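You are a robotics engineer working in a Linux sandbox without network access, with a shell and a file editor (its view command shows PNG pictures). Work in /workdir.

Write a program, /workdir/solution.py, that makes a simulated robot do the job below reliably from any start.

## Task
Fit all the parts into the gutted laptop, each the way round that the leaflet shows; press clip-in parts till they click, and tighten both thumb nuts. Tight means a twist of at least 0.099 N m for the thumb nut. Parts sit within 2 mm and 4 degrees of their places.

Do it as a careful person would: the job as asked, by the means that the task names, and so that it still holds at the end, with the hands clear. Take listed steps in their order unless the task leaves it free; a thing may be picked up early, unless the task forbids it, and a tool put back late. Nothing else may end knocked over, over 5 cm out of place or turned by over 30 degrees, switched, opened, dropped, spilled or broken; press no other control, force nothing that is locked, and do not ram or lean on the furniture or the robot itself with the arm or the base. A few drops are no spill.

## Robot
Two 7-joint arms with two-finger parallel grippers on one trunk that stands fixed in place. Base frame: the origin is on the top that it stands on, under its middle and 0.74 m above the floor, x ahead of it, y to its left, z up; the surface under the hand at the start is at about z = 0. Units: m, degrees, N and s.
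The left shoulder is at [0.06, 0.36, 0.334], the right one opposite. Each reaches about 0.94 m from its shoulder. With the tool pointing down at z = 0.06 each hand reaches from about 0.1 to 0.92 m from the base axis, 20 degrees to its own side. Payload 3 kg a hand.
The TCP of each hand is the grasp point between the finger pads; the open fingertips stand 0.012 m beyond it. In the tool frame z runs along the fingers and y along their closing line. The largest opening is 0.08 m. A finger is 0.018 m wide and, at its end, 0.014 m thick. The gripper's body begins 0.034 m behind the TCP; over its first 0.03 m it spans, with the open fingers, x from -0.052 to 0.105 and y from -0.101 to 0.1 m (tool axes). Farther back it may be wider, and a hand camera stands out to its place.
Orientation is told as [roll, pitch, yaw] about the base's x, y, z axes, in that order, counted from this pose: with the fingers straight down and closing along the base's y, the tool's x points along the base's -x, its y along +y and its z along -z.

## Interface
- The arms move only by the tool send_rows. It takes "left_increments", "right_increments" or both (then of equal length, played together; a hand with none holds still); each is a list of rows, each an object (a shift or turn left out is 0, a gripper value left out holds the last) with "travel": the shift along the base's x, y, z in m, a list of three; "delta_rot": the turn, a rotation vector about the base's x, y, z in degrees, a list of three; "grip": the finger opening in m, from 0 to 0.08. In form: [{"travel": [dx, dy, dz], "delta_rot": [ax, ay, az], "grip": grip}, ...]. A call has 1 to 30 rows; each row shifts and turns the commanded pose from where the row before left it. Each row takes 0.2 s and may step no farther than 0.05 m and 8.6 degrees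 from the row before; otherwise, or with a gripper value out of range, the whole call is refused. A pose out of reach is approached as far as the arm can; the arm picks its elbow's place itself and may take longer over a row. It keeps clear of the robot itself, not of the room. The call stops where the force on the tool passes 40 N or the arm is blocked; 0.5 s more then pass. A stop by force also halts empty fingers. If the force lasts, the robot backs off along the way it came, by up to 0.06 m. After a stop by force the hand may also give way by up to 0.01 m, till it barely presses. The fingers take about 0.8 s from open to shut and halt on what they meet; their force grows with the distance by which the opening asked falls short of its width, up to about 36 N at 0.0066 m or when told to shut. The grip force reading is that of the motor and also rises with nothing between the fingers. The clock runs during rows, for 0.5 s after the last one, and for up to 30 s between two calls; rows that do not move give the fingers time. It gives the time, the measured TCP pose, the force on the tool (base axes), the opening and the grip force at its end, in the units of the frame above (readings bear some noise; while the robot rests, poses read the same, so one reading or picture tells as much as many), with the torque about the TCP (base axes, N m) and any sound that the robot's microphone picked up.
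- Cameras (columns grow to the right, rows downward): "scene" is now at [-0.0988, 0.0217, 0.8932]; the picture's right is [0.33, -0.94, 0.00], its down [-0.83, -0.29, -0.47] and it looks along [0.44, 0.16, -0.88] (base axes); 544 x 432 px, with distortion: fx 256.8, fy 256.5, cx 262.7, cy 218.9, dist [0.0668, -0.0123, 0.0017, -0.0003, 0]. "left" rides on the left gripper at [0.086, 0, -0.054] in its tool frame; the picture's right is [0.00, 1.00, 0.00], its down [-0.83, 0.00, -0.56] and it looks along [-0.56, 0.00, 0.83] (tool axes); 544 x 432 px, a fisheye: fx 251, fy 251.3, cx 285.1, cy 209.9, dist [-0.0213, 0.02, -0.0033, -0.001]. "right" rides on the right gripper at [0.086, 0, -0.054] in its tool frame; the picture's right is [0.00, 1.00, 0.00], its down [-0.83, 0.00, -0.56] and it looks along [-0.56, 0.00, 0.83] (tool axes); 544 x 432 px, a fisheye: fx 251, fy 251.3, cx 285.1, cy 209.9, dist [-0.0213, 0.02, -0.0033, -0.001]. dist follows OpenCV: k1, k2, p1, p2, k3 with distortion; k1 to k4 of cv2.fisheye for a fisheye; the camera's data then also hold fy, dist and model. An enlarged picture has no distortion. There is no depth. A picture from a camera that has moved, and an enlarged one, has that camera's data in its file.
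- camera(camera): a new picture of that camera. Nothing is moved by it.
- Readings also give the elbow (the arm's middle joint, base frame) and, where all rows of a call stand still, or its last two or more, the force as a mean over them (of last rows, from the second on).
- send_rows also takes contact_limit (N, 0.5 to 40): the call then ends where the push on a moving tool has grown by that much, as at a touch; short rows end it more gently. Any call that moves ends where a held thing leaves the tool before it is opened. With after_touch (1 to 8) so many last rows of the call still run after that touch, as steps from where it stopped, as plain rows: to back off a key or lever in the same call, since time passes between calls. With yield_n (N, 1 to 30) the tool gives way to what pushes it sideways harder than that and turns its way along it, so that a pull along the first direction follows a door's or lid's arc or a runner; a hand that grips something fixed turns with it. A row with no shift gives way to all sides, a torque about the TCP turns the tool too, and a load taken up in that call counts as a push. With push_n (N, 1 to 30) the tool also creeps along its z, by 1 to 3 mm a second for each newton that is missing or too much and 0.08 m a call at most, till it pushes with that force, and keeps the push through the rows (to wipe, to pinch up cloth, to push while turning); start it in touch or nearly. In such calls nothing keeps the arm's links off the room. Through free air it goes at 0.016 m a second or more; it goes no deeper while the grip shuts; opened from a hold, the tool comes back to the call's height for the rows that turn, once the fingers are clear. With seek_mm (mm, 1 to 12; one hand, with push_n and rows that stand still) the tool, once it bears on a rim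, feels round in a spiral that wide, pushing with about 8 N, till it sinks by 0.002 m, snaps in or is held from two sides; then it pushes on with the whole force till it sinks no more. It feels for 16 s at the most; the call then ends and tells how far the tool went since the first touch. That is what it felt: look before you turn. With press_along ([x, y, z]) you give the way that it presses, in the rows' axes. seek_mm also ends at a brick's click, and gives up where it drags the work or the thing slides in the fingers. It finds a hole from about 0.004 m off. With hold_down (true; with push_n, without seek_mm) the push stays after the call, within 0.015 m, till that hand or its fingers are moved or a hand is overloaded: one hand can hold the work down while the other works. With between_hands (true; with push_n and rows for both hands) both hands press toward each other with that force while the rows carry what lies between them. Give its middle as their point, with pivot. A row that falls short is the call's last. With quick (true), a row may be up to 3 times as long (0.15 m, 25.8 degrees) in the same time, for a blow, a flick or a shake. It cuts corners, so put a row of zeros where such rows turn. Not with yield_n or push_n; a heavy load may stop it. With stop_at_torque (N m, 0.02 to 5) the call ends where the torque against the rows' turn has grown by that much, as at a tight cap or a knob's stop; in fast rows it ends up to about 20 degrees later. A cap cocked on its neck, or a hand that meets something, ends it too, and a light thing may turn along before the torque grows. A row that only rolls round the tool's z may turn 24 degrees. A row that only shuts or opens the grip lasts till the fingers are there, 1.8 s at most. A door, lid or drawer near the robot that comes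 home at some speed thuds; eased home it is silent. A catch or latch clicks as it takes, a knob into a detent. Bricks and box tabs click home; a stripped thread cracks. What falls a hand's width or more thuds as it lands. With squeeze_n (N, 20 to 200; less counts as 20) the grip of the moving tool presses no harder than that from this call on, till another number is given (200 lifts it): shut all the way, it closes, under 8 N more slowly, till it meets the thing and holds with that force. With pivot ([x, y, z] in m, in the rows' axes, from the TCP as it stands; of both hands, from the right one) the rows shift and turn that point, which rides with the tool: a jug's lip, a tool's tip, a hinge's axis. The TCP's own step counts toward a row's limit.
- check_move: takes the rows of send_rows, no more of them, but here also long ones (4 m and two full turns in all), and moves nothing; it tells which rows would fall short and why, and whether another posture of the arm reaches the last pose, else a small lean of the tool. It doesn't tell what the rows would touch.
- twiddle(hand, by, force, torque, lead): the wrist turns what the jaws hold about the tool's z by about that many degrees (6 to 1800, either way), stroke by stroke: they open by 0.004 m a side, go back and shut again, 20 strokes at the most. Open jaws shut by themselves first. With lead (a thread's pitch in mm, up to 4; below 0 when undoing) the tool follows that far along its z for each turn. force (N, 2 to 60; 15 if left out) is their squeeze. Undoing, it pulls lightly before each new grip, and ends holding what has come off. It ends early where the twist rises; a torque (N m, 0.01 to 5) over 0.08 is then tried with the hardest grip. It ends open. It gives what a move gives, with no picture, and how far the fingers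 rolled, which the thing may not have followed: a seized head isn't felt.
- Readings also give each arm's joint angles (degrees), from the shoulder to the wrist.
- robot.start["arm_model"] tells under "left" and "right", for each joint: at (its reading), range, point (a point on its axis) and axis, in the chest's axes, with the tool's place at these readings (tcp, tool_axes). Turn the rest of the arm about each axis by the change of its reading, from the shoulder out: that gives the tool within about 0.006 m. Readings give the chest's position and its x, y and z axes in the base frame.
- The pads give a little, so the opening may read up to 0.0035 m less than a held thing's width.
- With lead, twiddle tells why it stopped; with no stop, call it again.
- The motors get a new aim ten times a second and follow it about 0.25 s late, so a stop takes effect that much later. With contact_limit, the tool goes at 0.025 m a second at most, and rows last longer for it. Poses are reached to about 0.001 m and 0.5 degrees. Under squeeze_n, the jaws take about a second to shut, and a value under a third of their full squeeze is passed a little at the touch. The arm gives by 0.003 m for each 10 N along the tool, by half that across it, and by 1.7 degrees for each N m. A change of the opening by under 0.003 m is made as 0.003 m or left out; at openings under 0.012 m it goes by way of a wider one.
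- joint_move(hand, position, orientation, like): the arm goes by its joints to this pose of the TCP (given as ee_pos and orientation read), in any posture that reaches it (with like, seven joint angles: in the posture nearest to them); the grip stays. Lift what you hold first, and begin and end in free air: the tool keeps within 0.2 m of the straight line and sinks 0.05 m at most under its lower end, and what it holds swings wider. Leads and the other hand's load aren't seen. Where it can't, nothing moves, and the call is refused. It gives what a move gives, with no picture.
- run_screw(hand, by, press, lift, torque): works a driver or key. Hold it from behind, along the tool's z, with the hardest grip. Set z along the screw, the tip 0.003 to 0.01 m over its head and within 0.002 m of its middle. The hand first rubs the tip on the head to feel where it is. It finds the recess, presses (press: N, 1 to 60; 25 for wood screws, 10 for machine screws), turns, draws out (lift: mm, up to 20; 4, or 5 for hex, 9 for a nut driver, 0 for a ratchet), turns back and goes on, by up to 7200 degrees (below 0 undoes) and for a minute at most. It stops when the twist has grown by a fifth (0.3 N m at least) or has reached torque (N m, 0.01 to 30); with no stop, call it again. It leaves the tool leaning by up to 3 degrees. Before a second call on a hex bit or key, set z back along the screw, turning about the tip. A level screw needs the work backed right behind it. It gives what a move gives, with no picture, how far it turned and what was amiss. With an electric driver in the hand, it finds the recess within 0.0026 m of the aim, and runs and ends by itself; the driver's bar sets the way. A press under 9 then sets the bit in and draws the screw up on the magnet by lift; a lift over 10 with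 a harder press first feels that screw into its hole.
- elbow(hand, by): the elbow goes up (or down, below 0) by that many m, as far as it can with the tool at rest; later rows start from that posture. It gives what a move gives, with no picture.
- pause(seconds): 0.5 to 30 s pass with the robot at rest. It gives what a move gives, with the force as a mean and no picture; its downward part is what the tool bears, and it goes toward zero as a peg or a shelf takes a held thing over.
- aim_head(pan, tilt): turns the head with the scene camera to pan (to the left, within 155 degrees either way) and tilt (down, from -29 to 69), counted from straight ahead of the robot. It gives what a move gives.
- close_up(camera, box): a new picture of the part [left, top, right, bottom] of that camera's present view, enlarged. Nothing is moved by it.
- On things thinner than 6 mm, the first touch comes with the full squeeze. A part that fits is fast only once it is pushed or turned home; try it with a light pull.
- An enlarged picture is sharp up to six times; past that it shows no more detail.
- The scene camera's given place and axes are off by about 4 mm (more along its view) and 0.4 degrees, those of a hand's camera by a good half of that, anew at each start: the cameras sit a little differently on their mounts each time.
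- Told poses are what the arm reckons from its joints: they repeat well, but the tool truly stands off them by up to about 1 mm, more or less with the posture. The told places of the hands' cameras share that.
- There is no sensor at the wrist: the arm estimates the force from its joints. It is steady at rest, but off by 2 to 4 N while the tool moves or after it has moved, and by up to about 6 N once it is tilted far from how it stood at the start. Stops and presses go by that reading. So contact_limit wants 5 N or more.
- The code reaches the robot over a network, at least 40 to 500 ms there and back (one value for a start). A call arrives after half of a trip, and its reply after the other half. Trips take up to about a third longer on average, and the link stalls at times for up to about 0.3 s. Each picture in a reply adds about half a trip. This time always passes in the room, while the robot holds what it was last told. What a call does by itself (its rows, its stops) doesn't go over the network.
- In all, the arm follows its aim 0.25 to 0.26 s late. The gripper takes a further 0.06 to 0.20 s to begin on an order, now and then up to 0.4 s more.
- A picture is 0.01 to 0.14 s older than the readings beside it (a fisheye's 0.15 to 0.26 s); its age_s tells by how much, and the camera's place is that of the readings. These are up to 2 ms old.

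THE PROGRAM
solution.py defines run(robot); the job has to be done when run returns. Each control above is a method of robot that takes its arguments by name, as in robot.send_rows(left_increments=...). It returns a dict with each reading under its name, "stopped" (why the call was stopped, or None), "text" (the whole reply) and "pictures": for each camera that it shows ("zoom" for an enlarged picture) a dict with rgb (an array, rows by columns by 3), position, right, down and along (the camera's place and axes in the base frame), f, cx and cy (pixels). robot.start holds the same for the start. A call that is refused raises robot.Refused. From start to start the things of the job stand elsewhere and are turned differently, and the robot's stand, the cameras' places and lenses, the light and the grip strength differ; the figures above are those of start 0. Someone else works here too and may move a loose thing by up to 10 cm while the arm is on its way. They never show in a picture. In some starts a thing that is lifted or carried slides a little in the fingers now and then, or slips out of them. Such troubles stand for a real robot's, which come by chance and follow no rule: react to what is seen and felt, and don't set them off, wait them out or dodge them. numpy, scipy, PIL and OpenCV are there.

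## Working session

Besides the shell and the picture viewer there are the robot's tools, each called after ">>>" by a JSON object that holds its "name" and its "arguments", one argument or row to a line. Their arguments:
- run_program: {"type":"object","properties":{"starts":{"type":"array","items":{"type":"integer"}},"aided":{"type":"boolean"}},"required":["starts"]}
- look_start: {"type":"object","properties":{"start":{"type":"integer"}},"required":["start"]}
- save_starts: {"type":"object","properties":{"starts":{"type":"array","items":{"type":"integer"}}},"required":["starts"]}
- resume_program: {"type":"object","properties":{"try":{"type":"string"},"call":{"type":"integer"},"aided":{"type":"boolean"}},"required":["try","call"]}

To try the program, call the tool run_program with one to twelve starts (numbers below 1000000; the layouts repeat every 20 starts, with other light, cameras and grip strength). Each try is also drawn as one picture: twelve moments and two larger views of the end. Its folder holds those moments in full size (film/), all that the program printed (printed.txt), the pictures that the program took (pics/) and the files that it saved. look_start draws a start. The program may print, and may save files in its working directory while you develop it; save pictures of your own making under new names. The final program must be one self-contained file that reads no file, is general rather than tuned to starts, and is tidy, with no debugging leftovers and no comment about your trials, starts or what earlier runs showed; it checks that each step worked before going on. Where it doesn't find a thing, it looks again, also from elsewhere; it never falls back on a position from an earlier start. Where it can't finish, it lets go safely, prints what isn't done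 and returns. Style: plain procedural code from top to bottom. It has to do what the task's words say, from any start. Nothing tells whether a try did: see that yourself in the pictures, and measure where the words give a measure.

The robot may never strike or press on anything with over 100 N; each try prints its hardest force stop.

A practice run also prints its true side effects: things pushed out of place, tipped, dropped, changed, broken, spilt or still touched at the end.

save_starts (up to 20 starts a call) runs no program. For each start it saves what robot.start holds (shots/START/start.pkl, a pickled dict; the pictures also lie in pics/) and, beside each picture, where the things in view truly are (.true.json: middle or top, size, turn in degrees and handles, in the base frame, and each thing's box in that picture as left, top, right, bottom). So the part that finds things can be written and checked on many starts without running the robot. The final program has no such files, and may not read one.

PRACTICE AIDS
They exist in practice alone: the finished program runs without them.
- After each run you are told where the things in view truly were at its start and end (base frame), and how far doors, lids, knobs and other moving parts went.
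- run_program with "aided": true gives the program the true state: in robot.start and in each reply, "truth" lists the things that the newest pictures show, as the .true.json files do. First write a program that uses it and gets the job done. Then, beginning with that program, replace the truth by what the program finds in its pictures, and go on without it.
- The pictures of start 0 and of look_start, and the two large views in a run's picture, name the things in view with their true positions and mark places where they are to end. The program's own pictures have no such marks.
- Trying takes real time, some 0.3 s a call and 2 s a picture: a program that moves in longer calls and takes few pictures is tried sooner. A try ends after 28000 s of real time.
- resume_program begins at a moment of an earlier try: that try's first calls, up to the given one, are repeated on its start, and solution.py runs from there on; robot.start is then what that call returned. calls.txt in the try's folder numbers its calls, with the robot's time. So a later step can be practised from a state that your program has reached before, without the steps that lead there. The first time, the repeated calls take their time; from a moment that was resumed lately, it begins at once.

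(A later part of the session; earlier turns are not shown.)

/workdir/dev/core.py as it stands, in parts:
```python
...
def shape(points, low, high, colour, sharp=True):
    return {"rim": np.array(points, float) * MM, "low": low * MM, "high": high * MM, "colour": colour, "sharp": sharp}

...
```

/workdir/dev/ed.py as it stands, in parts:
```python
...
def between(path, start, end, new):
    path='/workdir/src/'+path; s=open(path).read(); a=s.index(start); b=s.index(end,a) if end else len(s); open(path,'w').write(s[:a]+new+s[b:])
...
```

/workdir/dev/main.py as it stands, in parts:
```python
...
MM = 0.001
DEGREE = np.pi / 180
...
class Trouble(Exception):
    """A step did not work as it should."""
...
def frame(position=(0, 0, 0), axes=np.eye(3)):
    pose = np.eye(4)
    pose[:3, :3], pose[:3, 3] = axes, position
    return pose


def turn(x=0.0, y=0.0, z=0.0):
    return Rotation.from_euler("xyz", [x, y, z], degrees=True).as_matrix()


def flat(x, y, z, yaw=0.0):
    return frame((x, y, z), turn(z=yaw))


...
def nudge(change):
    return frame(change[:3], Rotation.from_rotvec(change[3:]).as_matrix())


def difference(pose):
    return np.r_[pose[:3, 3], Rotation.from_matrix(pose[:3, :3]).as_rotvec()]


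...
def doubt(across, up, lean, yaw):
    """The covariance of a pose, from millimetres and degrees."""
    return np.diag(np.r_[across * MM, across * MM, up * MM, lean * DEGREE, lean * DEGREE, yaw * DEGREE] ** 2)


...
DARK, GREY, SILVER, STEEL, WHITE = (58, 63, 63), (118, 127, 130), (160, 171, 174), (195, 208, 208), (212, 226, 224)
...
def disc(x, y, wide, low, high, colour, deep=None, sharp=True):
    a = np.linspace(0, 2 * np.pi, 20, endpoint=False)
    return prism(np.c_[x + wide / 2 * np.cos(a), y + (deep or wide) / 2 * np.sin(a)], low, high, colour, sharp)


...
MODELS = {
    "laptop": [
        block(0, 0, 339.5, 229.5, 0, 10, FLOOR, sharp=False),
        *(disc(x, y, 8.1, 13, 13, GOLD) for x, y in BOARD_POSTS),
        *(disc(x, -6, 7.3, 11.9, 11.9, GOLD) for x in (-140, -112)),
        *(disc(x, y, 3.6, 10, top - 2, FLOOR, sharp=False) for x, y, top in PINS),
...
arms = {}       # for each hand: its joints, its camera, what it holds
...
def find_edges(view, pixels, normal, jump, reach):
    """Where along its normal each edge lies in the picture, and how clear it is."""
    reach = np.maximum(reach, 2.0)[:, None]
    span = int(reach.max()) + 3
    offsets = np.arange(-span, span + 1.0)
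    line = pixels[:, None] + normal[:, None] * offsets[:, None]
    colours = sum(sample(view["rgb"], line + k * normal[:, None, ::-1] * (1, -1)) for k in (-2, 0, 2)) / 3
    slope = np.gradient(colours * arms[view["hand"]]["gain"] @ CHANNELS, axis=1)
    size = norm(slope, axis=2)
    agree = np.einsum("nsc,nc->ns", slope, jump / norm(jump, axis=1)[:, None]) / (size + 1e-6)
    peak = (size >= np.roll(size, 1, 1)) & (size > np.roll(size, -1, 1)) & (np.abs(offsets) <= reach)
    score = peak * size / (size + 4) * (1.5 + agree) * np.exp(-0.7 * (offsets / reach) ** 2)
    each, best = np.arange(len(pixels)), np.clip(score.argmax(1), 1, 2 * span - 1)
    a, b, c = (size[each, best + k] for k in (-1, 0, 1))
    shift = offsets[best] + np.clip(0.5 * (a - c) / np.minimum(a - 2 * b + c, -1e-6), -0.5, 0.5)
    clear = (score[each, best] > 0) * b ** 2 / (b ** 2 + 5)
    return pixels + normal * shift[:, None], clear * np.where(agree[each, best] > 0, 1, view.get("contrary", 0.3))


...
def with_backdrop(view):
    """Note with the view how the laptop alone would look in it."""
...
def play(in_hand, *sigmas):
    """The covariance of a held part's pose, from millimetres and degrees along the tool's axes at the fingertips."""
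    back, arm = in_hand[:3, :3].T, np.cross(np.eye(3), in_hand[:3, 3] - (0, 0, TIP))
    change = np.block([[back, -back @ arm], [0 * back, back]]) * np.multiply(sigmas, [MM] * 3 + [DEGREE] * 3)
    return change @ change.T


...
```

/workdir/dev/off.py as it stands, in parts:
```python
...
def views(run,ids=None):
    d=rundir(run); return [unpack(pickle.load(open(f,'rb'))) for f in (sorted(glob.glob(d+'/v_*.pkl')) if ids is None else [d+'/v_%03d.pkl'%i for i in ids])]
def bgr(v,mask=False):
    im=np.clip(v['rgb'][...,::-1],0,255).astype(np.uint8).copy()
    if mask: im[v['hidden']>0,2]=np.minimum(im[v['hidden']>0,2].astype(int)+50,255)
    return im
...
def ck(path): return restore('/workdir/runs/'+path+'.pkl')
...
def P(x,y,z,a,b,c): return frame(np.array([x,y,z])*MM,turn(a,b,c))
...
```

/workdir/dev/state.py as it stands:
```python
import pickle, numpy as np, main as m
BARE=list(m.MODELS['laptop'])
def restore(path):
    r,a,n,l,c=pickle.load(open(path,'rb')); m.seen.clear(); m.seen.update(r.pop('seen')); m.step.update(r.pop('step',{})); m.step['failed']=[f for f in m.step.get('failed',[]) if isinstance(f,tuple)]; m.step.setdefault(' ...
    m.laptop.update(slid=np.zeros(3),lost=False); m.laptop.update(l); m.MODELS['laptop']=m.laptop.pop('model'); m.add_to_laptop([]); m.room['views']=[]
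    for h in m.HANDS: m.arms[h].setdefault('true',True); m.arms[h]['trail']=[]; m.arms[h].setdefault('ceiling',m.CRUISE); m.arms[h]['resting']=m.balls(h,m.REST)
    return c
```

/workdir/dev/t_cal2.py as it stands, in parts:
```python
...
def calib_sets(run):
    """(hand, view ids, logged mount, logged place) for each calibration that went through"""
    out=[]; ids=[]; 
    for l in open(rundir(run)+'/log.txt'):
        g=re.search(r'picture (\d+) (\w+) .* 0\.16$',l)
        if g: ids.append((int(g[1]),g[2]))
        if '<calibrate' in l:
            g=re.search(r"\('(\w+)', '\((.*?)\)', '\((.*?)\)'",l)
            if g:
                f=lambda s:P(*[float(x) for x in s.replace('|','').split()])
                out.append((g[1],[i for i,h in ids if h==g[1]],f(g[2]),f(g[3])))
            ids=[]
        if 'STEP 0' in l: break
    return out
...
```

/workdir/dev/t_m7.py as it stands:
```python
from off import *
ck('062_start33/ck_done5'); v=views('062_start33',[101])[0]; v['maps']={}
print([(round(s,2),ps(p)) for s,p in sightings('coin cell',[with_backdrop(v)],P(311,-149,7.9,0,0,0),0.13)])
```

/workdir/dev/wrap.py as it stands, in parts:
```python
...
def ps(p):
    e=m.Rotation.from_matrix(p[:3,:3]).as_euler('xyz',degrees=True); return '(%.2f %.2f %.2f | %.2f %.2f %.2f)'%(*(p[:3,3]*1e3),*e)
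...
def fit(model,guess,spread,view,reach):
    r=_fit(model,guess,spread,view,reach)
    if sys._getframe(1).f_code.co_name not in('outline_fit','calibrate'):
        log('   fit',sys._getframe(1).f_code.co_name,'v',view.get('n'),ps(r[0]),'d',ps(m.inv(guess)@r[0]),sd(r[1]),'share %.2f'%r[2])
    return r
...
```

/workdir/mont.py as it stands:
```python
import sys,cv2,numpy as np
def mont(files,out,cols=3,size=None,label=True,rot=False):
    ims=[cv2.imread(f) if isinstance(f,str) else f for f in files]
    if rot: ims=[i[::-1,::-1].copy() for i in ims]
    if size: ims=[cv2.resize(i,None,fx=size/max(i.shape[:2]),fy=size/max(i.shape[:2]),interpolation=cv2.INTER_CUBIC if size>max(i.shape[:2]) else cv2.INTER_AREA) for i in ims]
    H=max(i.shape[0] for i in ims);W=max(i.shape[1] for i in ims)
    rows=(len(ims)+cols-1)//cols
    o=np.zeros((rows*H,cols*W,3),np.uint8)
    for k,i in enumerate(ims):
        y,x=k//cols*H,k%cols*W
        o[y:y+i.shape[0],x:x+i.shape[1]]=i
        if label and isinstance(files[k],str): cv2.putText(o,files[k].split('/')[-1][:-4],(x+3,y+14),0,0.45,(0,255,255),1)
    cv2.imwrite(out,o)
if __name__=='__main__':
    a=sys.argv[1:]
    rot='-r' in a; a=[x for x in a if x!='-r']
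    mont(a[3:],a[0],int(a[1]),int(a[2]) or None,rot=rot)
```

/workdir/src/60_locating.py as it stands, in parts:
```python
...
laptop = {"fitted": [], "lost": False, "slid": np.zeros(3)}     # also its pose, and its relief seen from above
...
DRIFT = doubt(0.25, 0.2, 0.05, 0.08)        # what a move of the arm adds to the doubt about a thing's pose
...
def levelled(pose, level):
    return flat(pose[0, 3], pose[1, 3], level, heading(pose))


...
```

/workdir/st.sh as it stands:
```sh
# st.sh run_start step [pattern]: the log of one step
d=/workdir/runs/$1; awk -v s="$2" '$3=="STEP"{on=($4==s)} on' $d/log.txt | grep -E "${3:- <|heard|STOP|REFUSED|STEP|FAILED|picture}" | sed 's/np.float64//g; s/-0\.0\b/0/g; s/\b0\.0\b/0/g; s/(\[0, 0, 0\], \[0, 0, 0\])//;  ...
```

```bash
cd /workdir && python - <<'E'
exec(open('/workdir/dev/ed.py').read())
between(L,'def calibrate(robot, hand):','    spots = carry','''def true_mount(views, place):
    """The camera's place on the hand and the laptop's pose that suit all the views, and each one's share of edges."""
    mount, coarse, fine = np.eye(4), doubt(6, 4, 0.4, 1), doubt(2, 2, 0.4, 0.5)
    for spread, reach, asides in ((coarse, 9, 6), (coarse, 9, 6), (fine, 2.5, 0), (fine, 1, 0)):
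        measured, shares = [], []
        for view in views:
            view["pose"] = view["told"] @ mount
            pose, unsure, share = fit(MODELS["laptop"], place, spread, view, reach * MM)
            for k in range(asides * (share < 0.85)):
                again = fit(MODELS["laptop"], frame(turn(z=60 * k)[0] * 5 * MM) @ place, spread, view, reach * MM)
                pose, unsure, share = again if again[2] > share + 0.03 else (pose, unsure, share)
            shares.append(share)
            if share > 0.3:
                scale = min(1, share / 0.8) ** 4 * inv(np.linalg.cholesky(unsure + DRIFT))
                measured.append((view["told"], inv(view["pose"]) @ pose, scale))

        def misses(x):
            truly = place @ flat(x[6], x[7], 0, x[8] / DEGREE)
            return np.concatenate([x[:6] / (5 * MM, 5 * MM, 5 * MM, 0.006, 0.006, 0.006)] + [
                scale @ difference(inv(told @ nudge(x[:6]) @ relative) @ truly) for told, relative, scale in measured])

        x = least_squares(misses, np.zeros(9), loss="soft_l1", x_scale=MM).x
        place, mount = place @ flat(x[6], x[7], 0, x[8] / DEGREE), nudge(x[:6])
    return mount, place, np.array(shares)


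def calibrate(robot, hand):
    """View the laptop from several sides, feel its floor, and work out how the camera truly sits on the hand."""
''')
between(L,'    place, mount, laptop["lost"] = levelled',None,'''    laptop["lost"] = True
    if abs(level) > 3 * MM:
        raise Trouble(f"the {hand} hand does not feel the laptop's floor")
    mount, place, shares = true_mount(views, levelled(place, level))
    if np.sum(shares > 0.65) < max(3, len(views) - 2) or shares[-1] < 0.3:
        raise Trouble(f"the {hand} camera does not see the laptop where it was")
    arms[hand].update(mount=mount, level=level, true=True)
    laptop.update(pose=place, lost=False)
''')
E
sh build.sh; tail -55 src/60_locating.py; sed -i "s/not in('outline_fit','calibrate')/not in('outline_fit','calibrate','true_mount')/" dev/wrap.py
cat > /tmp/t4.py <<'E'
import sys; sys.path.insert(0,'/workdir/dev')
from t_cal2 import *
rng=np.random.default_rng(1)
for d in sorted(glob.glob('/workdir/runs/0[67][0-9]_start*')):
    run=d.split('/')[-1]
    if run[:3] not in sys.argv[1:] and run not in sys.argv[1:]: continue
    try: ck(run+'/ck_ready')
    except Exception as e: print(run,'no ck'); continue
    for hand,ids,mount,place in calib_sets(run):
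        V=views(run,ids); t=time.time()
        mo,pl,sh=true_mount(V,place@flat(*rng.normal(0,2.5*MM,2),0,rng.normal(0,.4)))
        d=difference(inv(mount)@mo)
        print(run,hand[0],'min %.2f med %.2f'%(min(sh),np.median(sh)),'dmount %.2f %.2f'%(norm(d[:3])*1e3,np.degrees(norm(d[3:]))),'%.1fs'%(time.time()-t),ps(mo) if norm(d[:3])>0.4*MM else '',np.round(sh,2) if min(sh)<0.8 else '',flush=True)
E
python /tmp/t4.py 078_start138 064_start31 078_start136
```

```text
def true_mount(views, place):
    """The camera's place on the hand and the laptop's pose that suit all the views, and each one's share of edges."""
    mount, coarse, fine = np.eye(4), doubt(6, 4, 0.4, 1), doubt(2, 2, 0.4, 0.5)
    for spread, reach, asides in ((coarse, 9, 6), (coarse, 9, 6), (fine, 2.5, 0), (fine, 1, 0)):
        measured, shares = [], []
        for view in views:
            view["pose"] = view["told"] @ mount
            pose, unsure, share = fit(MODELS["laptop"], place, spread, view, reach * MM)
            for k in range(asides * (share < 0.85)):
                again = fit(MODELS["laptop"], frame(turn(z=60 * k)[0] * 5 * MM) @ place, spread, view, reach * MM)
                pose, unsure, share = again if again[2] > share + 0.03 else (pose, unsure, share)
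            shares.append(share)
            if share > 0.3:
                scale = min(1, share / 0.8) ** 4 * inv(np.linalg.cholesky(unsure + DRIFT))
                measured.append((view["told"], inv(view["pose"]) @ pose, scale))

        def misses(x):
            truly = place @ flat(x[6], x[7], 0, x[8] / DEGREE)
            return np.concatenate([x[:6] / (5 * MM, 5 * MM, 5 * MM, 0.006, 0.006, 0.006)] + [
                scale @ difference(inv(told @ nudge(x[:6]) @ relative) @ truly) for told, relative, scale in measured])

        x = least_squares(misses, np.zeros(9), loss="soft_l1", x_scale=MM).x
        place, mount = place @ flat(x[6], x[7], 0, x[8] / DEGREE), nudge(x[:6])
    return mount, place, np.array(shares)


def calibrate(robot, hand):
    """View the laptop from several sides, feel its floor, and work out how the camera truly sits on the hand."""
    spots = carry(laptop["pose"], np.array([(85, -70, 0), (85, 35, 0), (-15, 35, 0), (-44, -70, 0)]) * MM)
    spot = min(spots, key=lambda point: strain(hand, point) + (not has_way(hand, upright(*point[:2], 0.03, 0))) / 10)
    plain, place, views = bearing_of(hand, spot), laptop["pose"], []
    for aside, height, ahead in ((0, 0.25, 0.05), (30, 0.15, 0.06), (80, 0.09, -0.02), (150, 0.12, -0.04),
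                                 (-40, 0.12, -0.05), (-160, 0.12, -0.04), (-80, 0.09, -0.02), (0, 0.075, 0)):
        pose = upright(*carry(flat(*spot[:2], height, plain + aside), (-ahead, 0, 0)), plain + aside)
        if has_way(hand, pose):
            go(robot, hand, [pose])
            views.append(picture_of(robot, hand, spot, 0.16))
    above = go(robot, hand, [upright(*spot[:2], CRUISE, plain + aside) for aside in (0, 45, -45, 90, -90)])
    grip(robot, hand, 0)
    floor = raised(above, 10 * MM + TIP - CRUISE)
    glide(robot, hand, raised(floor, 0.022))
    level = lower(robot, hand, raised(floor, -4 * MM), steer=False) - 4 * MM
    glide(robot, hand, above)
    grip(robot, hand, 0.08)
    views.append(picture_of(robot, hand, spot, 0.16))
    laptop["lost"] = True
    if abs(level) > 3 * MM:
        raise Trouble(f"the {hand} hand does not feel the laptop's floor")
    mount, place, shares = true_mount(views, levelled(place, level))
    if np.sum(shares > 0.65) < max(3, len(views) - 2) or shares[-1] < 0.3:
        raise Trouble(f"the {hand} camera does not see the laptop where it was")
    arms[hand].update(mount=mount, level=level, true=True)
    laptop.update(pose=place, lost=False)
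064_start31 r min 0.95 med 0.95 dmount 0.01 0.00 2.3s  
064_start31 l min 0.93 med 0.96 dmount 1.94 0.27 3.5s (0.84 -1.17 6.31 | -0.22 -0.00 -0.08) 
078_start136 r min 0.91 med 0.96 dmount 0.02 0.01 2.3s  
078_start136 l min 0.79 med 0.90 dmount 0.02 0.01 3.0s  [0.9  0.82 0.96 0.79 0.8  0.94 0.94]
078_start138 r min 0.91 med 0.96 dmount 0.01 0.01 2.2s  
078_start138 l min 0.94 med 0.97 dmount 2.95 0.58 3.4s (-0.93 0.93 6.21 | -0.07 0.07 -0.10) 
```

```bash
cd /workdir && (python /tmp/t4.py 064 065 066 > /tmp/c1.txt &  python /tmp/t4.py 068 069 070 078 > /tmp/c2.txt; wait); cat /tmp/c1.txt /tmp/c2.txt | awk '$8>0.2 || $4<0.75' ; cat /tmp/c1.txt /tmp/c2.txt | wc -l
```

```text
064_start31 l min 0.93 med 0.96 dmount 1.94 0.27 3.3s (0.84 -1.17 6.31 | -0.22 -0.00 -0.08) 
065_start57 r min 0.68 med 0.86 dmount 0.14 0.06 4.1s  [0.86 0.86 0.82 0.68 0.83 0.92 0.9  0.95 0.94]
069_start127 l min 0.72 med 0.91 dmount 0.14 0.05 4.1s  [0.72 0.73 0.96 0.81 0.91 0.92 0.93]
078_start138 l min 0.94 med 0.97 dmount 2.95 0.58 3.1s (-0.93 0.93 6.21 | -0.08 0.07 -0.11) 
164
```

```bash
cd /workdir && for r in 142 143; do echo == $r; W=200 sh st.sh 078_start$r 6 ' <(locate|roll_over|set_in|press|screw|clear_place|inspect|pick|push)|heard|STOP|STEP|SAY|fit (best_of|inspect|<listcomp>)' | head -60; done
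```

```text
== 142
585 STEP 6 coin cell
590 <locate ('coin cell', '(298.43 -215.62 13.45 | 0.00 -0.00 -89.52)')
614 fit best_of v 106 (299.39 -215.79 57.64 | -0.05 -0.10 -89.79) d (0.00 0.13 0.00 | -0.05 -0.01 0.00) ±(0.13 0.19 0.11 | 0.47 0.29 0.40) share 0.10
614 fit best_of v 106 (300.91 -216.06 58.89 | 7.28 -0.23 -89.62) d (0.28 1.65 1.25 | 7.28 -0.15 0.17) ±(0.18 0.08 0.14 | 0.47 0.24 1.27) share 0.78
614 fit best_of v 106 (300.89 -217.25 58.01 | 7.57 -1.03 -89.70) d (1.47 1.62 0.37 | 7.58 -0.94 0.09) ±(0.86 0.13 0.66 | 0.48 0.64 1.26) share 0.78
616 fit best_of v 107 (299.46 -216.21 69.47 | -0.12 0.06 -89.78) d (0.12 0.30 0.13 | -0.12 0.15 0.01) ±(0.12 0.14 0.10 | 0.47 0.27 0.40) share 0.24
616 fit best_of v 107 (300.70 -216.19 70.33 | 7.33 -0.14 -89.59) d (-0.17 -0.14 -0.24 | 0.05 0.09 0.02) ±(0.12 0.08 0.09 | 0.35 0.20 0.39) share 0.68
616 <pick TROUBLE the coin cell has slid too far in the fingers
616 SAY Trouble: the coin cell has slid too far in the fingers.
630 <locate ('coin cell', '(300.15 -215.92 13.67 | 0.00 -0.01 -90.01)')
649 fit best_of v 111 (300.57 -215.53 57.25 | -0.07 -0.10 -28.56) d (0.08 -0.21 0.11 | -0.08 -0.05 0.00) ±(0.13 0.16 0.11 | 0.46 0.28 0.40) share 0.11
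649 fit best_of v 111 (301.05 -215.12 58.15 | 5.28 1.06 -28.50) d (0.30 0.38 1.01 | 5.27 1.11 0.06) ±(0.18 0.08 0.14 | 0.45 0.22 1.31) share 0.72
649 fit best_of v 111 (302.27 -215.76 57.14 | 5.45 0.58 -28.55) d (1.68 0.40 -0.00 | 5.43 0.63 0.02) ±(0.83 0.08 0.62 | 0.46 0.55 1.28) share 0.80
651 fit best_of v 112 (300.26 -215.53 68.50 | 0.12 -0.23 -28.56) d (-0.21 -0.14 -0.23 | 0.10 -0.17 -0.00) ±(0.12 0.15 0.11 | 0.47 0.27 0.40) share 0.31
651 fit best_of v 112 (301.15 -215.29 69.93 | 5.36 1.21 -28.48) d (0.16 0.14 0.17 | 0.07 0.15 0.01) ±(0.12 0.08 0.09 | 0.33 0.18 0.39) share 0.73
651 <pick (-0.62 -1.12 -0.97 | -5.26 1.01 -0.12)
653 fit best_of v 113 (329.23 89.95 58.21 | 5.15 0.06 -88.48) d (-0.09 0.54 -0.17 | -0.10 -0.14 0.01) ±(0.12 0.08 0.09 | 0.35 0.18 0.39) share 0.83
653 fit best_of v 113 (329.36 89.86 58.17 | 4.55 0.10 -88.39) d (-0.00 0.66 -0.22 | -0.71 -0.09 0.10) ±(0.18 0.08 0.14 | 0.47 0.22 1.26) share 0.84
653 fit best_of v 113 (329.35 88.75 57.35 | 4.86 -0.67 -88.24) d (1.11 0.54 -1.03 | -0.40 -0.85 0.31) ±(0.78 0.09 0.59 | 0.47 0.54 1.26) share 0.87
658 fit best_of v 115 (329.97 90.13 39.31 | 5.15 -0.05 -88.50) d (-0.27 0.46 -0.37 | -0.11 -0.26 0.00) ±(0.12 0.08 0.09 | 0.36 0.21 0.39) share 0.82
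658 fit best_of v 115 (330.03 89.96 39.18 | 4.99 -0.18 -88.51) d (-0.10 0.51 -0.50 | -0.27 -0.39 0.00) ±(0.18 0.09 0.14 | 0.53 0.27 1.29) share 0.82
658 fit best_of v 115 (330.63 89.67 39.56 | 7.53 -2.98 -88.42) d (0.20 1.13 -0.18 | 2.27 -3.17 0.35) ±(1.00 0.18 0.80 | 0.65 0.73 1.34) share 0.67
663 fit best_of v 117 (329.89 89.89 28.29 | 5.35 0.02 -88.50) d (-0.04 0.50 -0.09 | 0.10 -0.18 -0.00) ±(0.12 0.08 0.09 | 0.34 0.18 0.39) share 0.80
663 fit best_of v 117 (330.03 89.86 28.27 | 4.94 -0.07 -88.42) d (-0.00 0.64 -0.12 | -0.32 -0.27 0.08) ±(0.18 0.08 0.14 | 0.47 0.21 1.25) share 0.77
663 fit best_of v 117 (330.06 88.60 27.36 | 5.09 -0.85 -88.36) d (1.26 0.55 -1.02 | -0.16 -1.04 0.22) ±(0.75 0.09 0.57 | 0.46 0.52 1.26) share 0.81
675 <set_in 3.0
682 fit inspect v 120 (328.89 88.87 19.50 | 0.07 0.25 -88.38) d (1.05 -1.07 0.09 | -0.07 0.11 0.00) ±(0.12 0.09 0.61 | 1.37 1.29 1.66) share 0.25
686 fit inspect v 122 (329.12 88.88 19.07 | 0.16 0.10 -88.44) d (1.02 -0.67 -0.10 | -0.00 -0.09 0.06) ±(0.15 0.13 0.58 | 1.44 1.47 1.75) share 0.20
686 <inspect False
695 fit inspect v 126 (329.40 90.17 19.16 | 0.31 -0.08 -88.09) d (-0.17 -0.42 -0.18 | 0.03 -0.20 0.32) ±(0.10 0.14 0.60 | 1.35 1.40 1.66) share 0.20
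701 fit inspect v 128 (329.40 89.40 19.32 | 0.25 0.11 -88.52) d (0.65 -0.28 -0.10 | -0.04 -0.02 0.05) ±(0.18 0.09 0.57 | 1.44 1.44 1.81) share 0.14
701 <inspect False
701 SAY Trouble: the coin cell does not lie right in its place.
703 <locate ('coin cell', '(326.73 84.02 18.56 | 0.99 -1.82 -90.02)')
727 fit best_of v 132 (330.58 87.93 56.45 | -5.63 -4.08 -90.32) d (0.04 0.12 -0.04 | 0.00 0.02 0.01) ±(0.13 0.08 0.12 | 0.48 0.29 0.40) share 0.18
727 fit best_of v 132 (330.38 87.84 56.03 | -4.24 -3.99 -90.12) d (0.11 -0.04 -0.49 | 1.40 0.08 0.22) ±(0.19 0.11 0.19 | 1.45 0.44 1.40) share 0.23
727 fit best_of v 132 (330.62 88.02 57.43 | -0.69 5.38 -90.41) d (0.02 0.06 0.93 | 5.01 9.44 0.86) ±(0.95 0.12 1.01 | 1.62 1.32 1.41) share 0.26
727 <pick TROUBLE the coin cell has slid too far in the fingers
727 SAY Trouble: the coin cell has slid too far in the fingers.
741 <locate ('coin cell', '(330.22 87.03 12.38 | 1.78 1.20 -89.50)')
756 <pick TROUBLE the fingers met something on their way to the coin cell
756 SAY Trouble: the fingers met something on their way to the coin cell.
759 <locate ('coin cell', '(330.46 87.66 12.88 | 1.90 1.81 -89.81)')
780 fit best_of v 139 (326.78 89.57 55.10 | 2.44 -6.90 -60.85) d (0.17 0.04 -0.20 | -0.04 0.17 -0.00) ±(0.12 0.12 0.11 | 0.47 0.27 0.40) share 0.48
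780 fit best_of v 139 (327.30 89.97 55.01 | 5.55 -6.80 -60.94) d (0.07 0.68 -0.29 | 3.06 0.26 -0.09) ±(0.18 0.13 0.16 | 0.77 0.36 1.36) share 0.52
780 fit best_of v 139 (324.96 90.70 55.70 | -3.21 -7.00 -60.75) d (-1.62 -0.97 0.68 | -5.68 0.07 0.09) ±(0.78 0.12 0.59 | 0.49 0.55 1.26) share 0.77
782 fit best_of v 140 (326.45 90.13 67.37 | 2.59 -7.07 -60.85) d (-0.00 -0.02 0.00 | 0.00 -0.01 -0.00) ±(0.12 0.12 0.10 | 0.45 0.26 0.40) share 0.27
782 fit best_of v 140 (325.13 90.83 67.39 | -3.29 -7.01 -60.72) d (0.37 0.19 -0.44 | -0.18 -0.00 0.04) ±(0.12 0.07 0.09 | 0.34 0.18 0.39) share 0.80
782 <pick (-1.11 -0.70 1.43 | -5.57 -0.10 -0.18)
784 fit best_of v 141 (329.25 90.40 55.98 | -5.63 0.12 -88.61) d (-0.29 -0.22 0.33 | -0.16 0.02 0.01) ±(0.12 0.07 0.09 | 0.35 0.18 0.39) share 0.77
784 fit best_of v 141 (329.21 90.24 56.13 | -5.77 0.04 -88.45) d (-0.12 -0.27 0.48 | -0.30 -0.07 0.17) ±(0.18 0.08 0.14 | 0.46 0.22 1.24) share 0.78
784 fit best_of v 141 (329.22 91.26 55.37 | -5.82 0.54 -88.52) d (-1.15 -0.17 -0.28 | -0.35 0.42 0.15) ±(0.76 0.12 0.59 | 0.49 0.54 1.27) share 0.86
790 fit best_of v 143 (326.68 90.34 39.42 | -5.59 0.06 -89.02) d (-0.24 -0.09 0.29 | -0.11 0.06 0.01) ±(0.12 0.07 0.09 | 0.34 0.18 0.39) share 0.79
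790 fit best_of v 143 (326.66 90.21 39.54 | -5.65 0.01 -88.88) d (-0.11 -0.12 0.40 | -0.18 -0.01 0.14) ±(0.18 0.08 0.14 | 0.47 0.22 1.24) share 0.77
790 fit best_of v 143 (326.69 91.19 38.80 | -5.78 0.55 -88.98) d (-1.09 -0.01 -0.33 | -0.31 0.54 0.09) ±(0.73 0.11 0.57 | 0.47 0.53 1.25) share 0.89
795 fit best_of v 145 (327.02 90.35 29.21 | -5.59 0.06 -89.02) d (-0.15 0.06 0.19 | -0.12 0.05 0.01) ±(0.12 0.07 0.09 | 0.34 0.18 0.39) share 0.81
795 fit best_of v 145 (327.03 90.27 29.27 | -5.74 0.06 -88.82) d (-0.07 0.06 0.25 | -0.27 0.04 0.21) ±(0.18 0.07 0.14 | 0.46 0.22 1.22) share 0.81
795 fit best_of v 145 (327.05 91.03 28.70 | -5.90 0.51 -88.80) d (-0.83 0.15 -0.31 | -0.43 0.48 0.27) ±(0.71 0.11 0.55 | 0.47 0.51 1.25) share 0.88
802 <set_in 2.1
809 fit inspect v 148 (327.46 89.73 19.65 | -0.27 -0.10 -88.93) d (0.46 0.39 -0.43 | -0.44 -0.20 0.02) ±(0.10 0.06 0.37 | 1.17 1.04 1.24) share 0.87
== 143
581 STEP 6 coin cell
586 <locate ('coin cell', '(307.69 -122.14 13.63 | 0.01 0.01 -89.82)')
606 fit best_of v 110 (307.76 -121.52 57.85 | 0.07 0.08 -90.02) d (-0.08 0.13 0.09 | 0.05 -0.01 -0.00) ±(0.12 0.11 0.09 | 0.46 0.23 0.40) share 0.57
606 fit best_of v 110 (308.20 -121.61 57.79 | 3.86 0.61 -90.20) d (0.01 0.57 0.02 | 3.84 0.52 -0.18) ±(0.18 0.08 0.13 | 0.45 0.22 1.29) share 0.71
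606 fit best_of v 110 (308.24 -120.13 56.79 | 3.75 1.52 -90.15) d (-1.47 0.62 -0.98 | 3.73 1.43 -0.13) ±(0.72 0.08 0.53 | 0.43 0.54 1.26) share 0.80
608 fit best_of v 111 (307.31 -121.64 69.55 | 0.18 -0.02 -90.03) d (-0.16 -0.22 0.19 | 0.17 -0.11 -0.01) ±(0.12 0.12 0.10 | 0.45 0.23 0.40) share 0.47
608 fit best_of v 111 (308.15 -121.59 69.70 | 3.97 0.66 -90.19) d (-0.23 0.08 0.30 | 0.12 0.05 0.01) ±(0.12 0.08 0.09 | 0.33 0.18 0.39) share 0.71
608 <pick (-0.27 0.45 -0.47 | 3.67 -0.46 0.10)
610 fit best_of v 112 (340.33 188.19 56.98 | 4.14 -0.03 -83.62) d (0.17 0.05 -0.32 | 0.47 -0.19 -0.02) ±(0.12 0.08 0.09 | 0.36 0.20 0.40) share 0.78
610 fit best_of v 112 (340.36 188.37 56.87 | 5.12 -0.27 -83.81) d (-0.01 0.09 -0.43 | 1.44 -0.44 -0.19) ±(0.18 0.07 0.13 | 0.43 0.24 1.29) share 0.78
610 fit best_of v 112 (340.25 190.03 55.67 | 4.81 0.81 -83.45) d (-1.67 0.09 -1.63 | 1.14 0.66 0.10) ±(0.70 0.08 0.52 | 0.44 0.57 1.27) share 0.89
615 fit best_of v 114 (340.31 188.66 39.91 | 3.84 0.15 -83.60) d (-0.04 -0.23 0.03 | 0.17 -0.01 0.00) ±(0.12 0.07 0.09 | 0.32 0.18 0.39) share 0.64
615 fit best_of v 114 (340.10 188.70 39.93 | 5.05 -0.33 -83.88) d (-0.11 -0.44 0.07 | 1.38 -0.50 -0.25) ±(0.18 0.07 0.13 | 0.42 0.23 1.29) share 0.78
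615 fit best_of v 114 (340.03 190.88 38.37 | 4.43 1.28 -83.58) d (-2.28 -0.37 -1.51 | 0.76 1.12 -0.06) ±(0.65 0.07 0.49 | 0.44 0.52 1.26) share 0.93
617 fit best_of v 115 (340.70 188.99 51.73 | 3.86 0.14 -83.61) d (0.17 0.12 -0.28 | 0.19 -0.02 -0.01) ±(0.12 0.08 0.09 | 0.34 0.18 0.39) share 0.69
617 fit best_of v 115 (340.38 191.26 50.18 | 4.61 1.11 -83.63) d (0.17 0.31 -0.31 | 0.19 -0.17 -0.03) ±(0.12 0.07 0.09 | 0.33 0.19 0.39) share 0.92
625 fit best_of v 117 (339.55 189.15 28.21 | 4.46 0.43 -83.57) d (-0.17 -0.19 0.28 | -0.05 0.32 0.03) ±(0.12 0.07 0.09 | 0.35 0.19 0.39) share 0.89
625 fit best_of v 117 (339.55 189.04 28.29 | 4.24 0.49 -83.44) d (-0.06 -0.20 0.37 | -0.27 0.39 0.16) ±(0.18 0.07 0.14 | 0.46 0.23 1.24) share 0.88
625 fit best_of v 117 (339.54 189.27 28.12 | 4.11 0.78 -83.72) d (-0.29 -0.19 0.20 | -0.40 0.67 -0.14) ±(0.63 0.08 0.48 | 0.46 0.50 1.24) share 0.86
632 <set_in 1.9
639 fit inspect v 120 (340.89 186.68 19.05 | 0.76 -0.65 -83.57) d (2.19 0.64 -0.12 | 0.82 -0.65 0.04) ±(0.09 0.06 0.33 | 1.27 1.18 1.22) share 0.87
643 fit inspect v 122 (340.26 185.85 17.21 | 1.76 -0.35 -83.82) d (2.27 0.61 -1.83 | 1.80 -0.46 -0.12) ±(0.07 0.07 0.32 | 1.00 1.14 1.21) share 0.94
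643 <inspect False
653 fit inspect v 126 (340.97 186.49 18.61 | 1.05 0.67 -83.63) d (1.91 0.74 -0.47 | 1.05 0.62 0.02) ±(0.07 0.06 0.31 | 1.22 1.14 1.21) share 0.92
657 fit inspect v 128 (340.25 186.40 16.88 | 1.84 -0.98 -82.89) d (2.01 0.31 -2.17 | 1.77 -1.09 0.85) ±(0.06 0.08 0.33 | 0.96 1.17 1.22) share 0.93
657 <inspect False
657 SAY Trouble: the coin cell does not lie right in its place.
659 <locate ('coin cell', '(341.22 186.77 19.23 | 1.50 1.79 -89.08)')
673 <pick TROUBLE the fingers met something on their way to the coin cell
673 SAY Trouble: the fingers met something on their way to the coin cell.
676 <locate ('coin cell', '(341.35 186.52 19.04 | 1.42 1.68 -88.89)')
690 <pick TROUBLE the fingers met something on their way to the coin cell
690 SAY Trouble: the fingers met something on their way to the coin cell.
693 <locate ('coin cell', '(341.45 186.64 18.82 | 1.53 1.78 -89.27)')
720 fit best_of v 138 (339.61 185.84 55.39 | 3.58 -1.69 -59.05) d (-0.13 0.25 -0.16 | -0.02 -0.15 -0.01) ±(0.12 0.13 0.11 | 0.48 0.29 0.40) share 0.32
720 fit best_of v 138 (339.83 185.93 54.73 | 1.75 -1.08 -59.19) d (-0.11 0.43 -0.84 | -1.86 0.46 -0.18) ±(0.18 0.07 0.13 | 0.42 0.22 1.28) share 0.87
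720 fit best_of v 138 (340.09 185.51 54.39 | 1.73 -1.25 -59.11) d (0.38 0.42 -1.19 | -1.87 0.29 -0.09) ±(0.75 0.07 0.54 | 0.44 0.53 1.27) share 0.90
722 fit best_of v 139 (339.53 186.15 66.99 | 3.70 -1.48 -59.04) d (-0.18 0.75 -0.30 | 0.10 0.06 -0.01) ±(0.12 0.09 0.10 | 0.41 0.25 0.40) share 0.62
722 fit best_of v 139 (339.55 185.92 66.59 | 1.76 -1.06 -59.19) d (0.12 0.19 0.15 | 0.01 0.02 -0.01) ±(0.12 0.07 0.09 | 0.33 0.18 0.39) share 0.81
722 <pick (0.06 0.69 1.86 | 1.85 0.62 0.33)
727 fit best_of v 140 (339.68 188.25 54.63 | -2.11 -0.08 -83.92) d (-0.13 -0.24 -0.22 | -0.17 0.00 0.01) ±(0.12 0.07 0.09 | 0.33 0.19 0.39) share 0.91
727 fit best_of v 140 (339.67 188.14 54.53 | -2.27 -0.15 -83.81) d (-0.02 -0.26 -0.32 | -0.33 -0.08 0.12) ±(0.18 0.07 0.14 | 0.44 0.23 1.25) share 0.91
727 fit best_of v 140 (339.71 187.67 54.19 | -2.27 -0.47 -83.87) d (0.45 -0.26 -0.67 | -0.33 -0.40 0.05) ±(0.62 0.07 0.46 | 0.45 0.49 1.25) share 0.90
734 fit best_of v 142 (339.67 187.92 38.63 | -2.00 0.37 -83.53) d (-0.14 -0.03 -0.21 | -0.06 -0.05 0.00) ±(0.12 0.07 0.09 | 0.32 0.20 0.39) share 0.90
734 fit best_of v 142 (339.68 187.81 38.54 | -2.10 0.31 -83.53) d (-0.04 -0.03 -0.30 | -0.15 -0.11 -0.00) ±(0.18 0.07 0.14 | 0.42 0.25 1.28) share 0.91
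734 fit best_of v 142 (339.72 187.10 38.05 | -2.10 -0.23 -83.69) d (0.68 -0.05 -0.79 | -0.16 -0.65 -0.18) ±(0.64 0.07 0.47 | 0.43 0.54 1.26) share 0.93
739 fit best_of v 144 (339.94 187.83 28.35 | -1.98 0.37 -83.54) d (-0.05 0.02 -0.09 | -0.04 -0.05 -0.01) ±(0.12 0.07 0.09 | 0.33 0.19 0.39) share 0.84
739 fit best_of v 144 (339.95 187.78 28.31 | -2.07 0.32 -83.62) d (0.00 0.03 -0.13 | -0.13 -0.10 -0.09) ±(0.18 0.07 0.14 | 0.43 0.23 1.25) share 0.85
739 fit best_of v 144 (339.99 187.30 27.95 | -2.11 -0.01 -83.60) d (0.49 0.03 -0.49 | -0.17 -0.43 -0.08) ±(0.65 0.07 0.48 | 0.43 0.50 1.25) share 0.85
746 <set_in 2.0
753 fit inspect v 147 (340.26 188.35 17.57 | 0.11 2.32 -83.29) d (0.11 -0.00 -1.78 | -0.07 2.10 0.28) ±(0.08 0.05 0.31 | 1.15 0.92 1.21) share 0.96
753 <inspect (0.11 -0.00 0.22 | -0.07 2.10 0.28)
768 send r ([-0.2, -0.2, -1.6]) (340.3 188.3 33.3) [0.8, -0.2, -23.1] F [-3.9, -4.1, 16.0] gap 0 gf 22.3 heard: snap
769 <push 33.3
770 <press True
```

```bash
cd /workdir && cat > /tmp/t5.py <<'E'
import sys; sys.path.insert(0,'/workdir/dev')
from off import *
ims=[]
for run,ids in (('078_start143',[108,109,110,114,117,120,122,147]),('078_start142',[109,110,111,117,120,122,129,148])):
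    for v in views(run,ids):
        im=bgr(v); h=im.shape[0]; im=cv2.resize(im[h//5:h-h//5,h//5:h-h//5],(480,480),interpolation=cv2.INTER_CUBIC); cv2.putText(im,run[-3:]+' %d'%v['n'],(5,20),0,.7,(0,255,255),2); ims.append(im)
cv2.imwrite('o.png',np.vstack([np.hstack(ims[k:k+4]) for k in range(0,16,4)]))
E
python /tmp/t5.py
```

```text
(no output)
```

View /workdir/o.png

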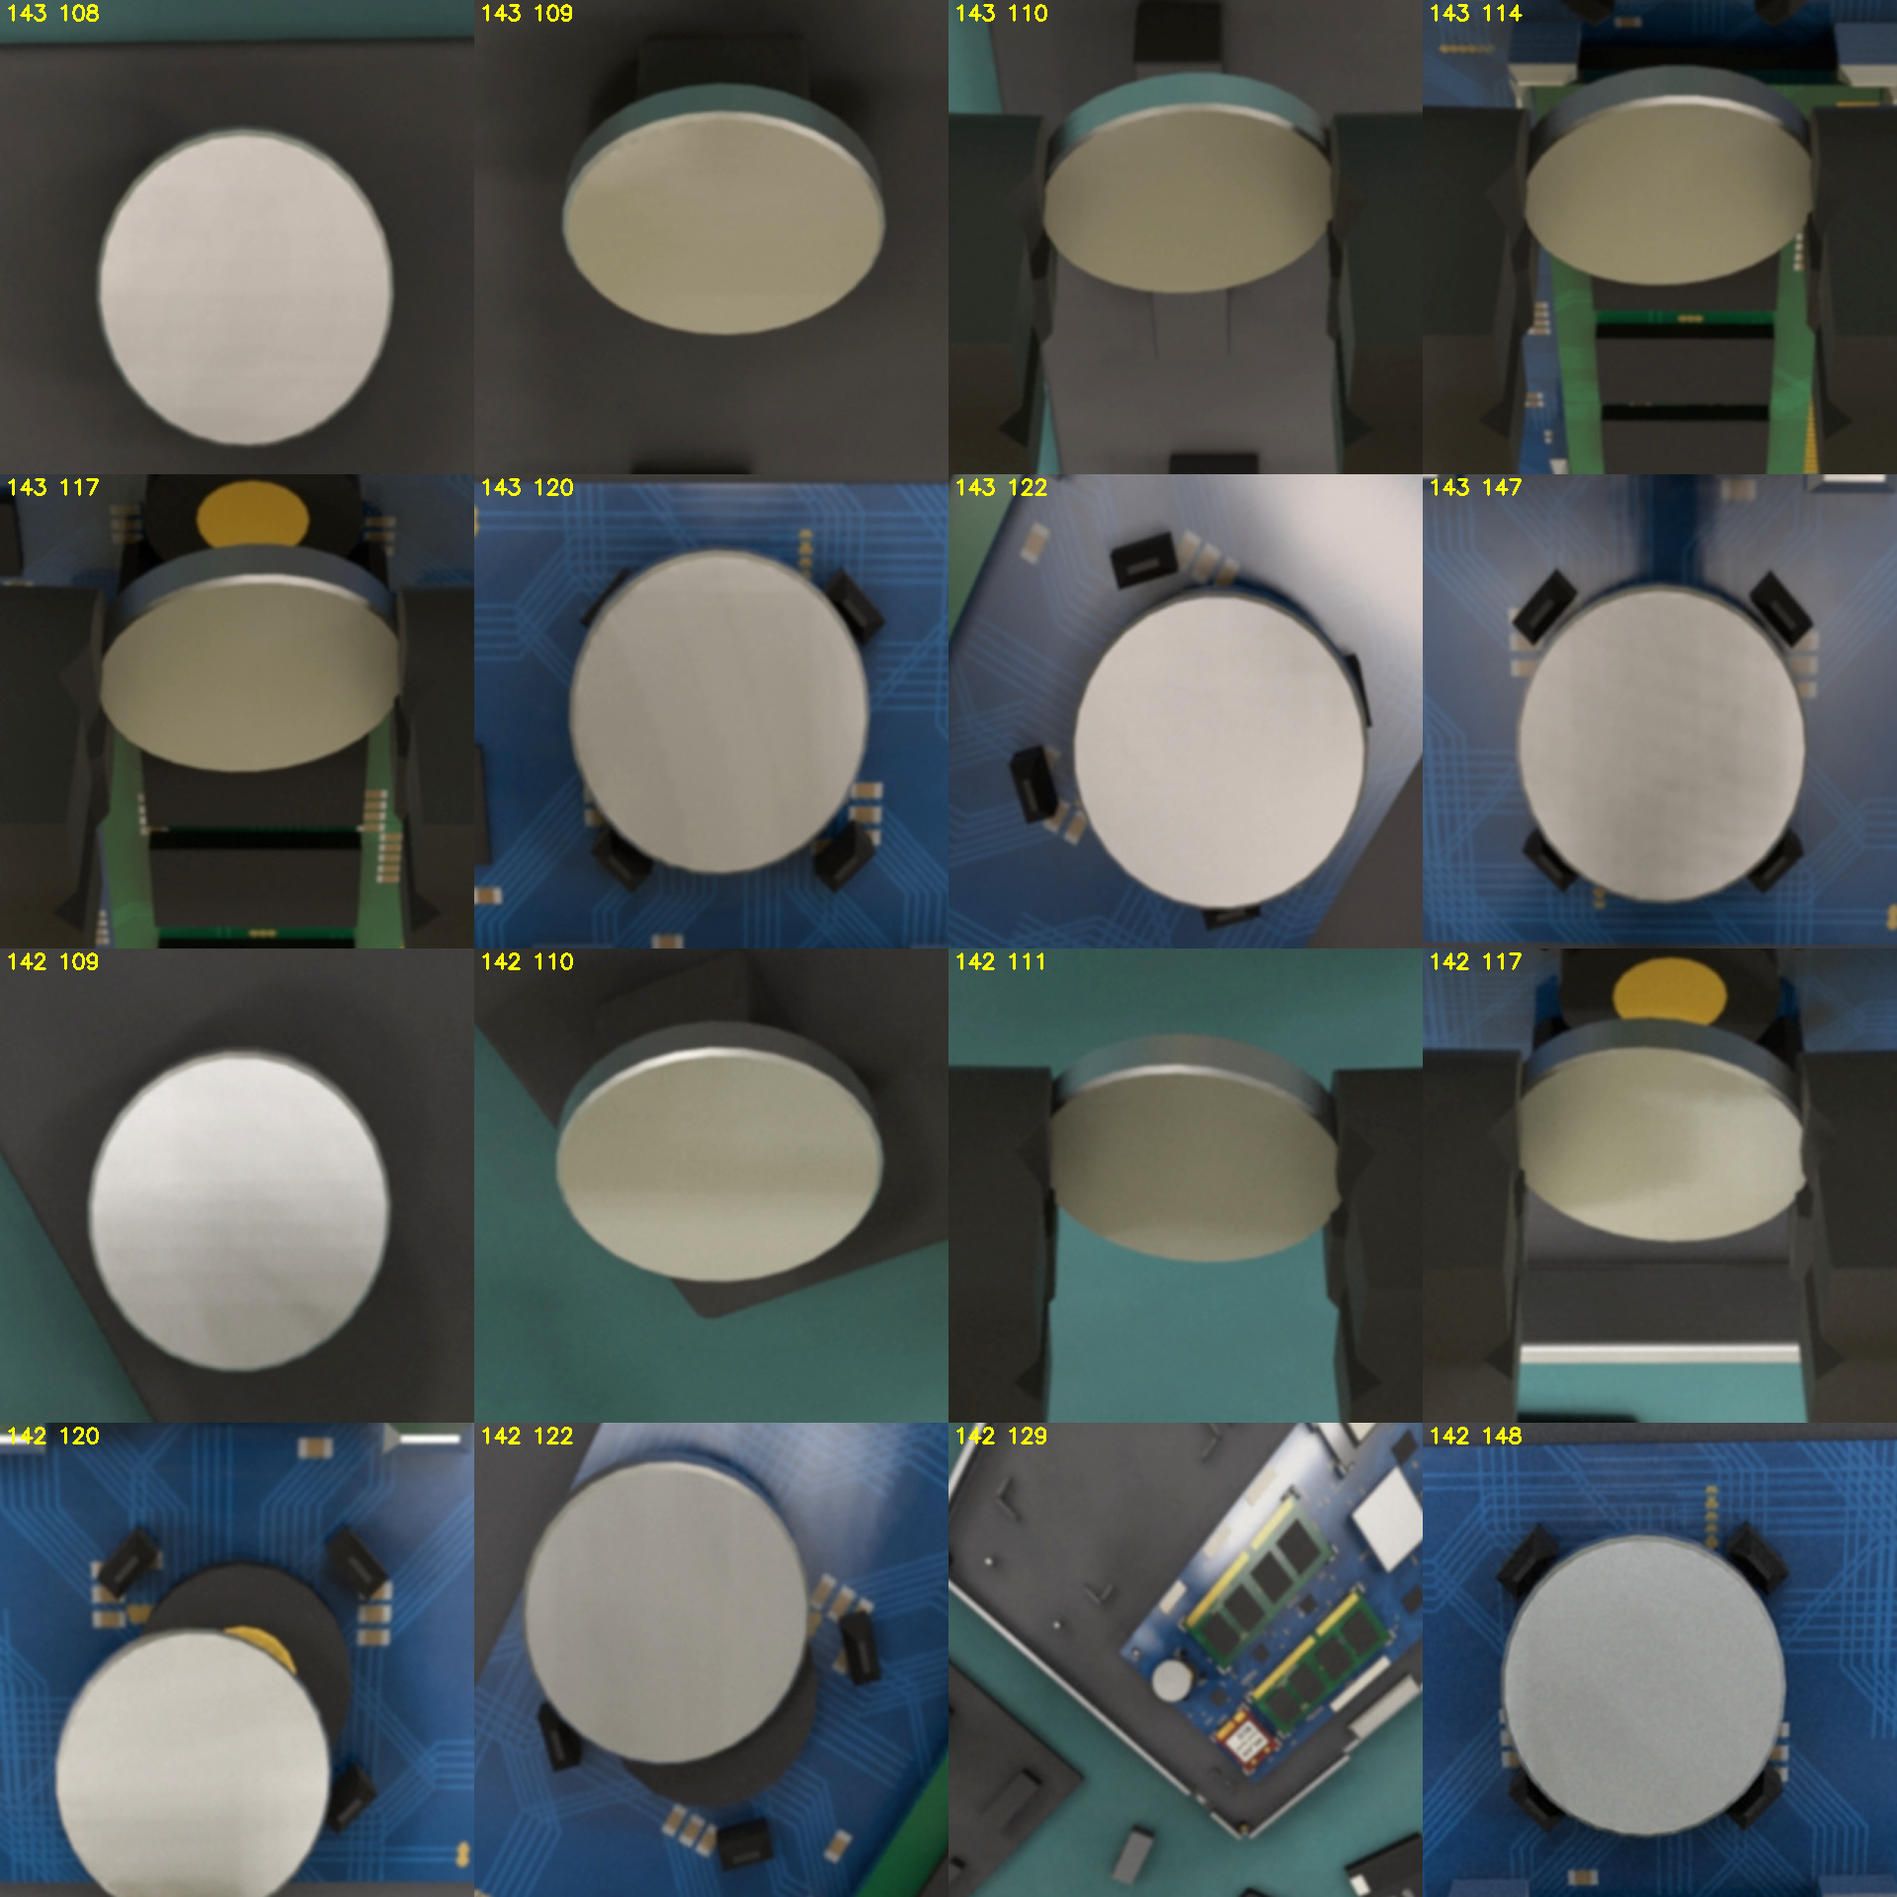

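```bash
cd /workdir && cat > /tmp/t6.py <<'E'
import sys,re; sys.path.insert(0,'/workdir/dev')
from off import *
f=lambda s:P(*[float(x) for x in s.replace('|','').split()])
cases=[]
for d in sorted(glob.glob('/workdir/runs/0[67][0-9]_start*')):
    run=d.split('/')[-1]
    if run[:3] not in ('068','069','070','078'): continue
    L=open(d+'/log.txt').read()
    if 'STEP 6 coin' not in L: continue
    L=L.split('STEP 6 coin')[1].split('STEP 7')[0].split('<set_in')[0].split('TROUBLE')[0]
    g=re.findall(r'fit best_of v (\d+) \((.*?)\) d \((.*?)\)',L); seenv=set(); first=None
    ck(run+'/ck_done5')
    for n,p,dd in g:
        if n in seenv: continue
        seenv.add(n); v=views(run,[int(n)])[0]
        if first is None: first=inv(v['tool'])@f(p)@inv(f(dd))
        v['maps']={}; v['contrary']=0.8; v['gain']=arms[v['hand']]['gain']; with_backdrop(v)
        cases.append((run,v,first))
print(len(cases))
M={'20.1/2.85':[disc(0,0,20.1,0,2.85,STEEL)],'19.8/2.85':[disc(0,0,19.8,0,2.85,STEEL)],'19.6/2.85':[disc(0,0,19.6,0,2.85,STEEL)],'19.7/3.1':[disc(0,0,19.7,0,3.1,STEEL)],'19.5/3.1':[disc(0,0,19.5,0,3.1,STEEL)]}
for name,model in M.items():
    R=[]
    for run,v,ih in cases[::2]:
        arms[v['hand']]['gain']=v['gain']; tool=v['tool']; row=[]
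        for sig,reach in (((0.15, 0.3, 0.15, 0.5, 0.3, 0.4), 0.7),((0.2, 0.8, 0.4, 3, 0.5, 1.5), 2), ((1.5, 0.8, 3, 3, 8, 1.5), 4)):
            p,_,s=fit(model,tool@ih,play(ih,*sig),v,reach*MM); row.append(s)
        dd=(inv(tool)@p-ih)[:3,3]*1e3; row+=[dd@[-0.79,0,0.61],dd@[0.61,0,0.79]]
        R.append(row)
    R=np.array(R); print(name,'shares',R[:,:3].mean(0).round(2),'ray %.2f±%.2f across %.2f±%.2f'%(np.median(R[:,3]),R[:,3].std(),np.median(R[:,4]),R[:,4].std()),'slid wins',int(np.sum(R[:,2]+0.1*(R[:,2]>.9)-.25>np.maximum(R[:,0]+.1*(R[:,0]>.9),R[:,1]+.1*(R[:,1]>.9)-.07))),len(R))
E
python /tmp/t6.py
```

```text
57
20.1/2.85 shares [0.57 0.79 0.81] ray 1.63±0.97 across -0.45±0.34 slid wins 2 29
19.8/2.85 shares [0.58 0.8  0.82] ray 1.11±0.86 across -0.45±0.35 slid wins 2 29
19.6/2.85 shares [0.56 0.78 0.83] ray 0.78±0.84 across -0.45±0.35 slid wins 4 29
19.7/3.1 shares [0.6  0.84 0.77] ray 0.86±0.42 across -0.34±0.37 slid wins 0 29
19.5/3.1 shares [0.63 0.85 0.77] ray 0.27±0.55 across -0.32±0.36 slid wins 0 29
```

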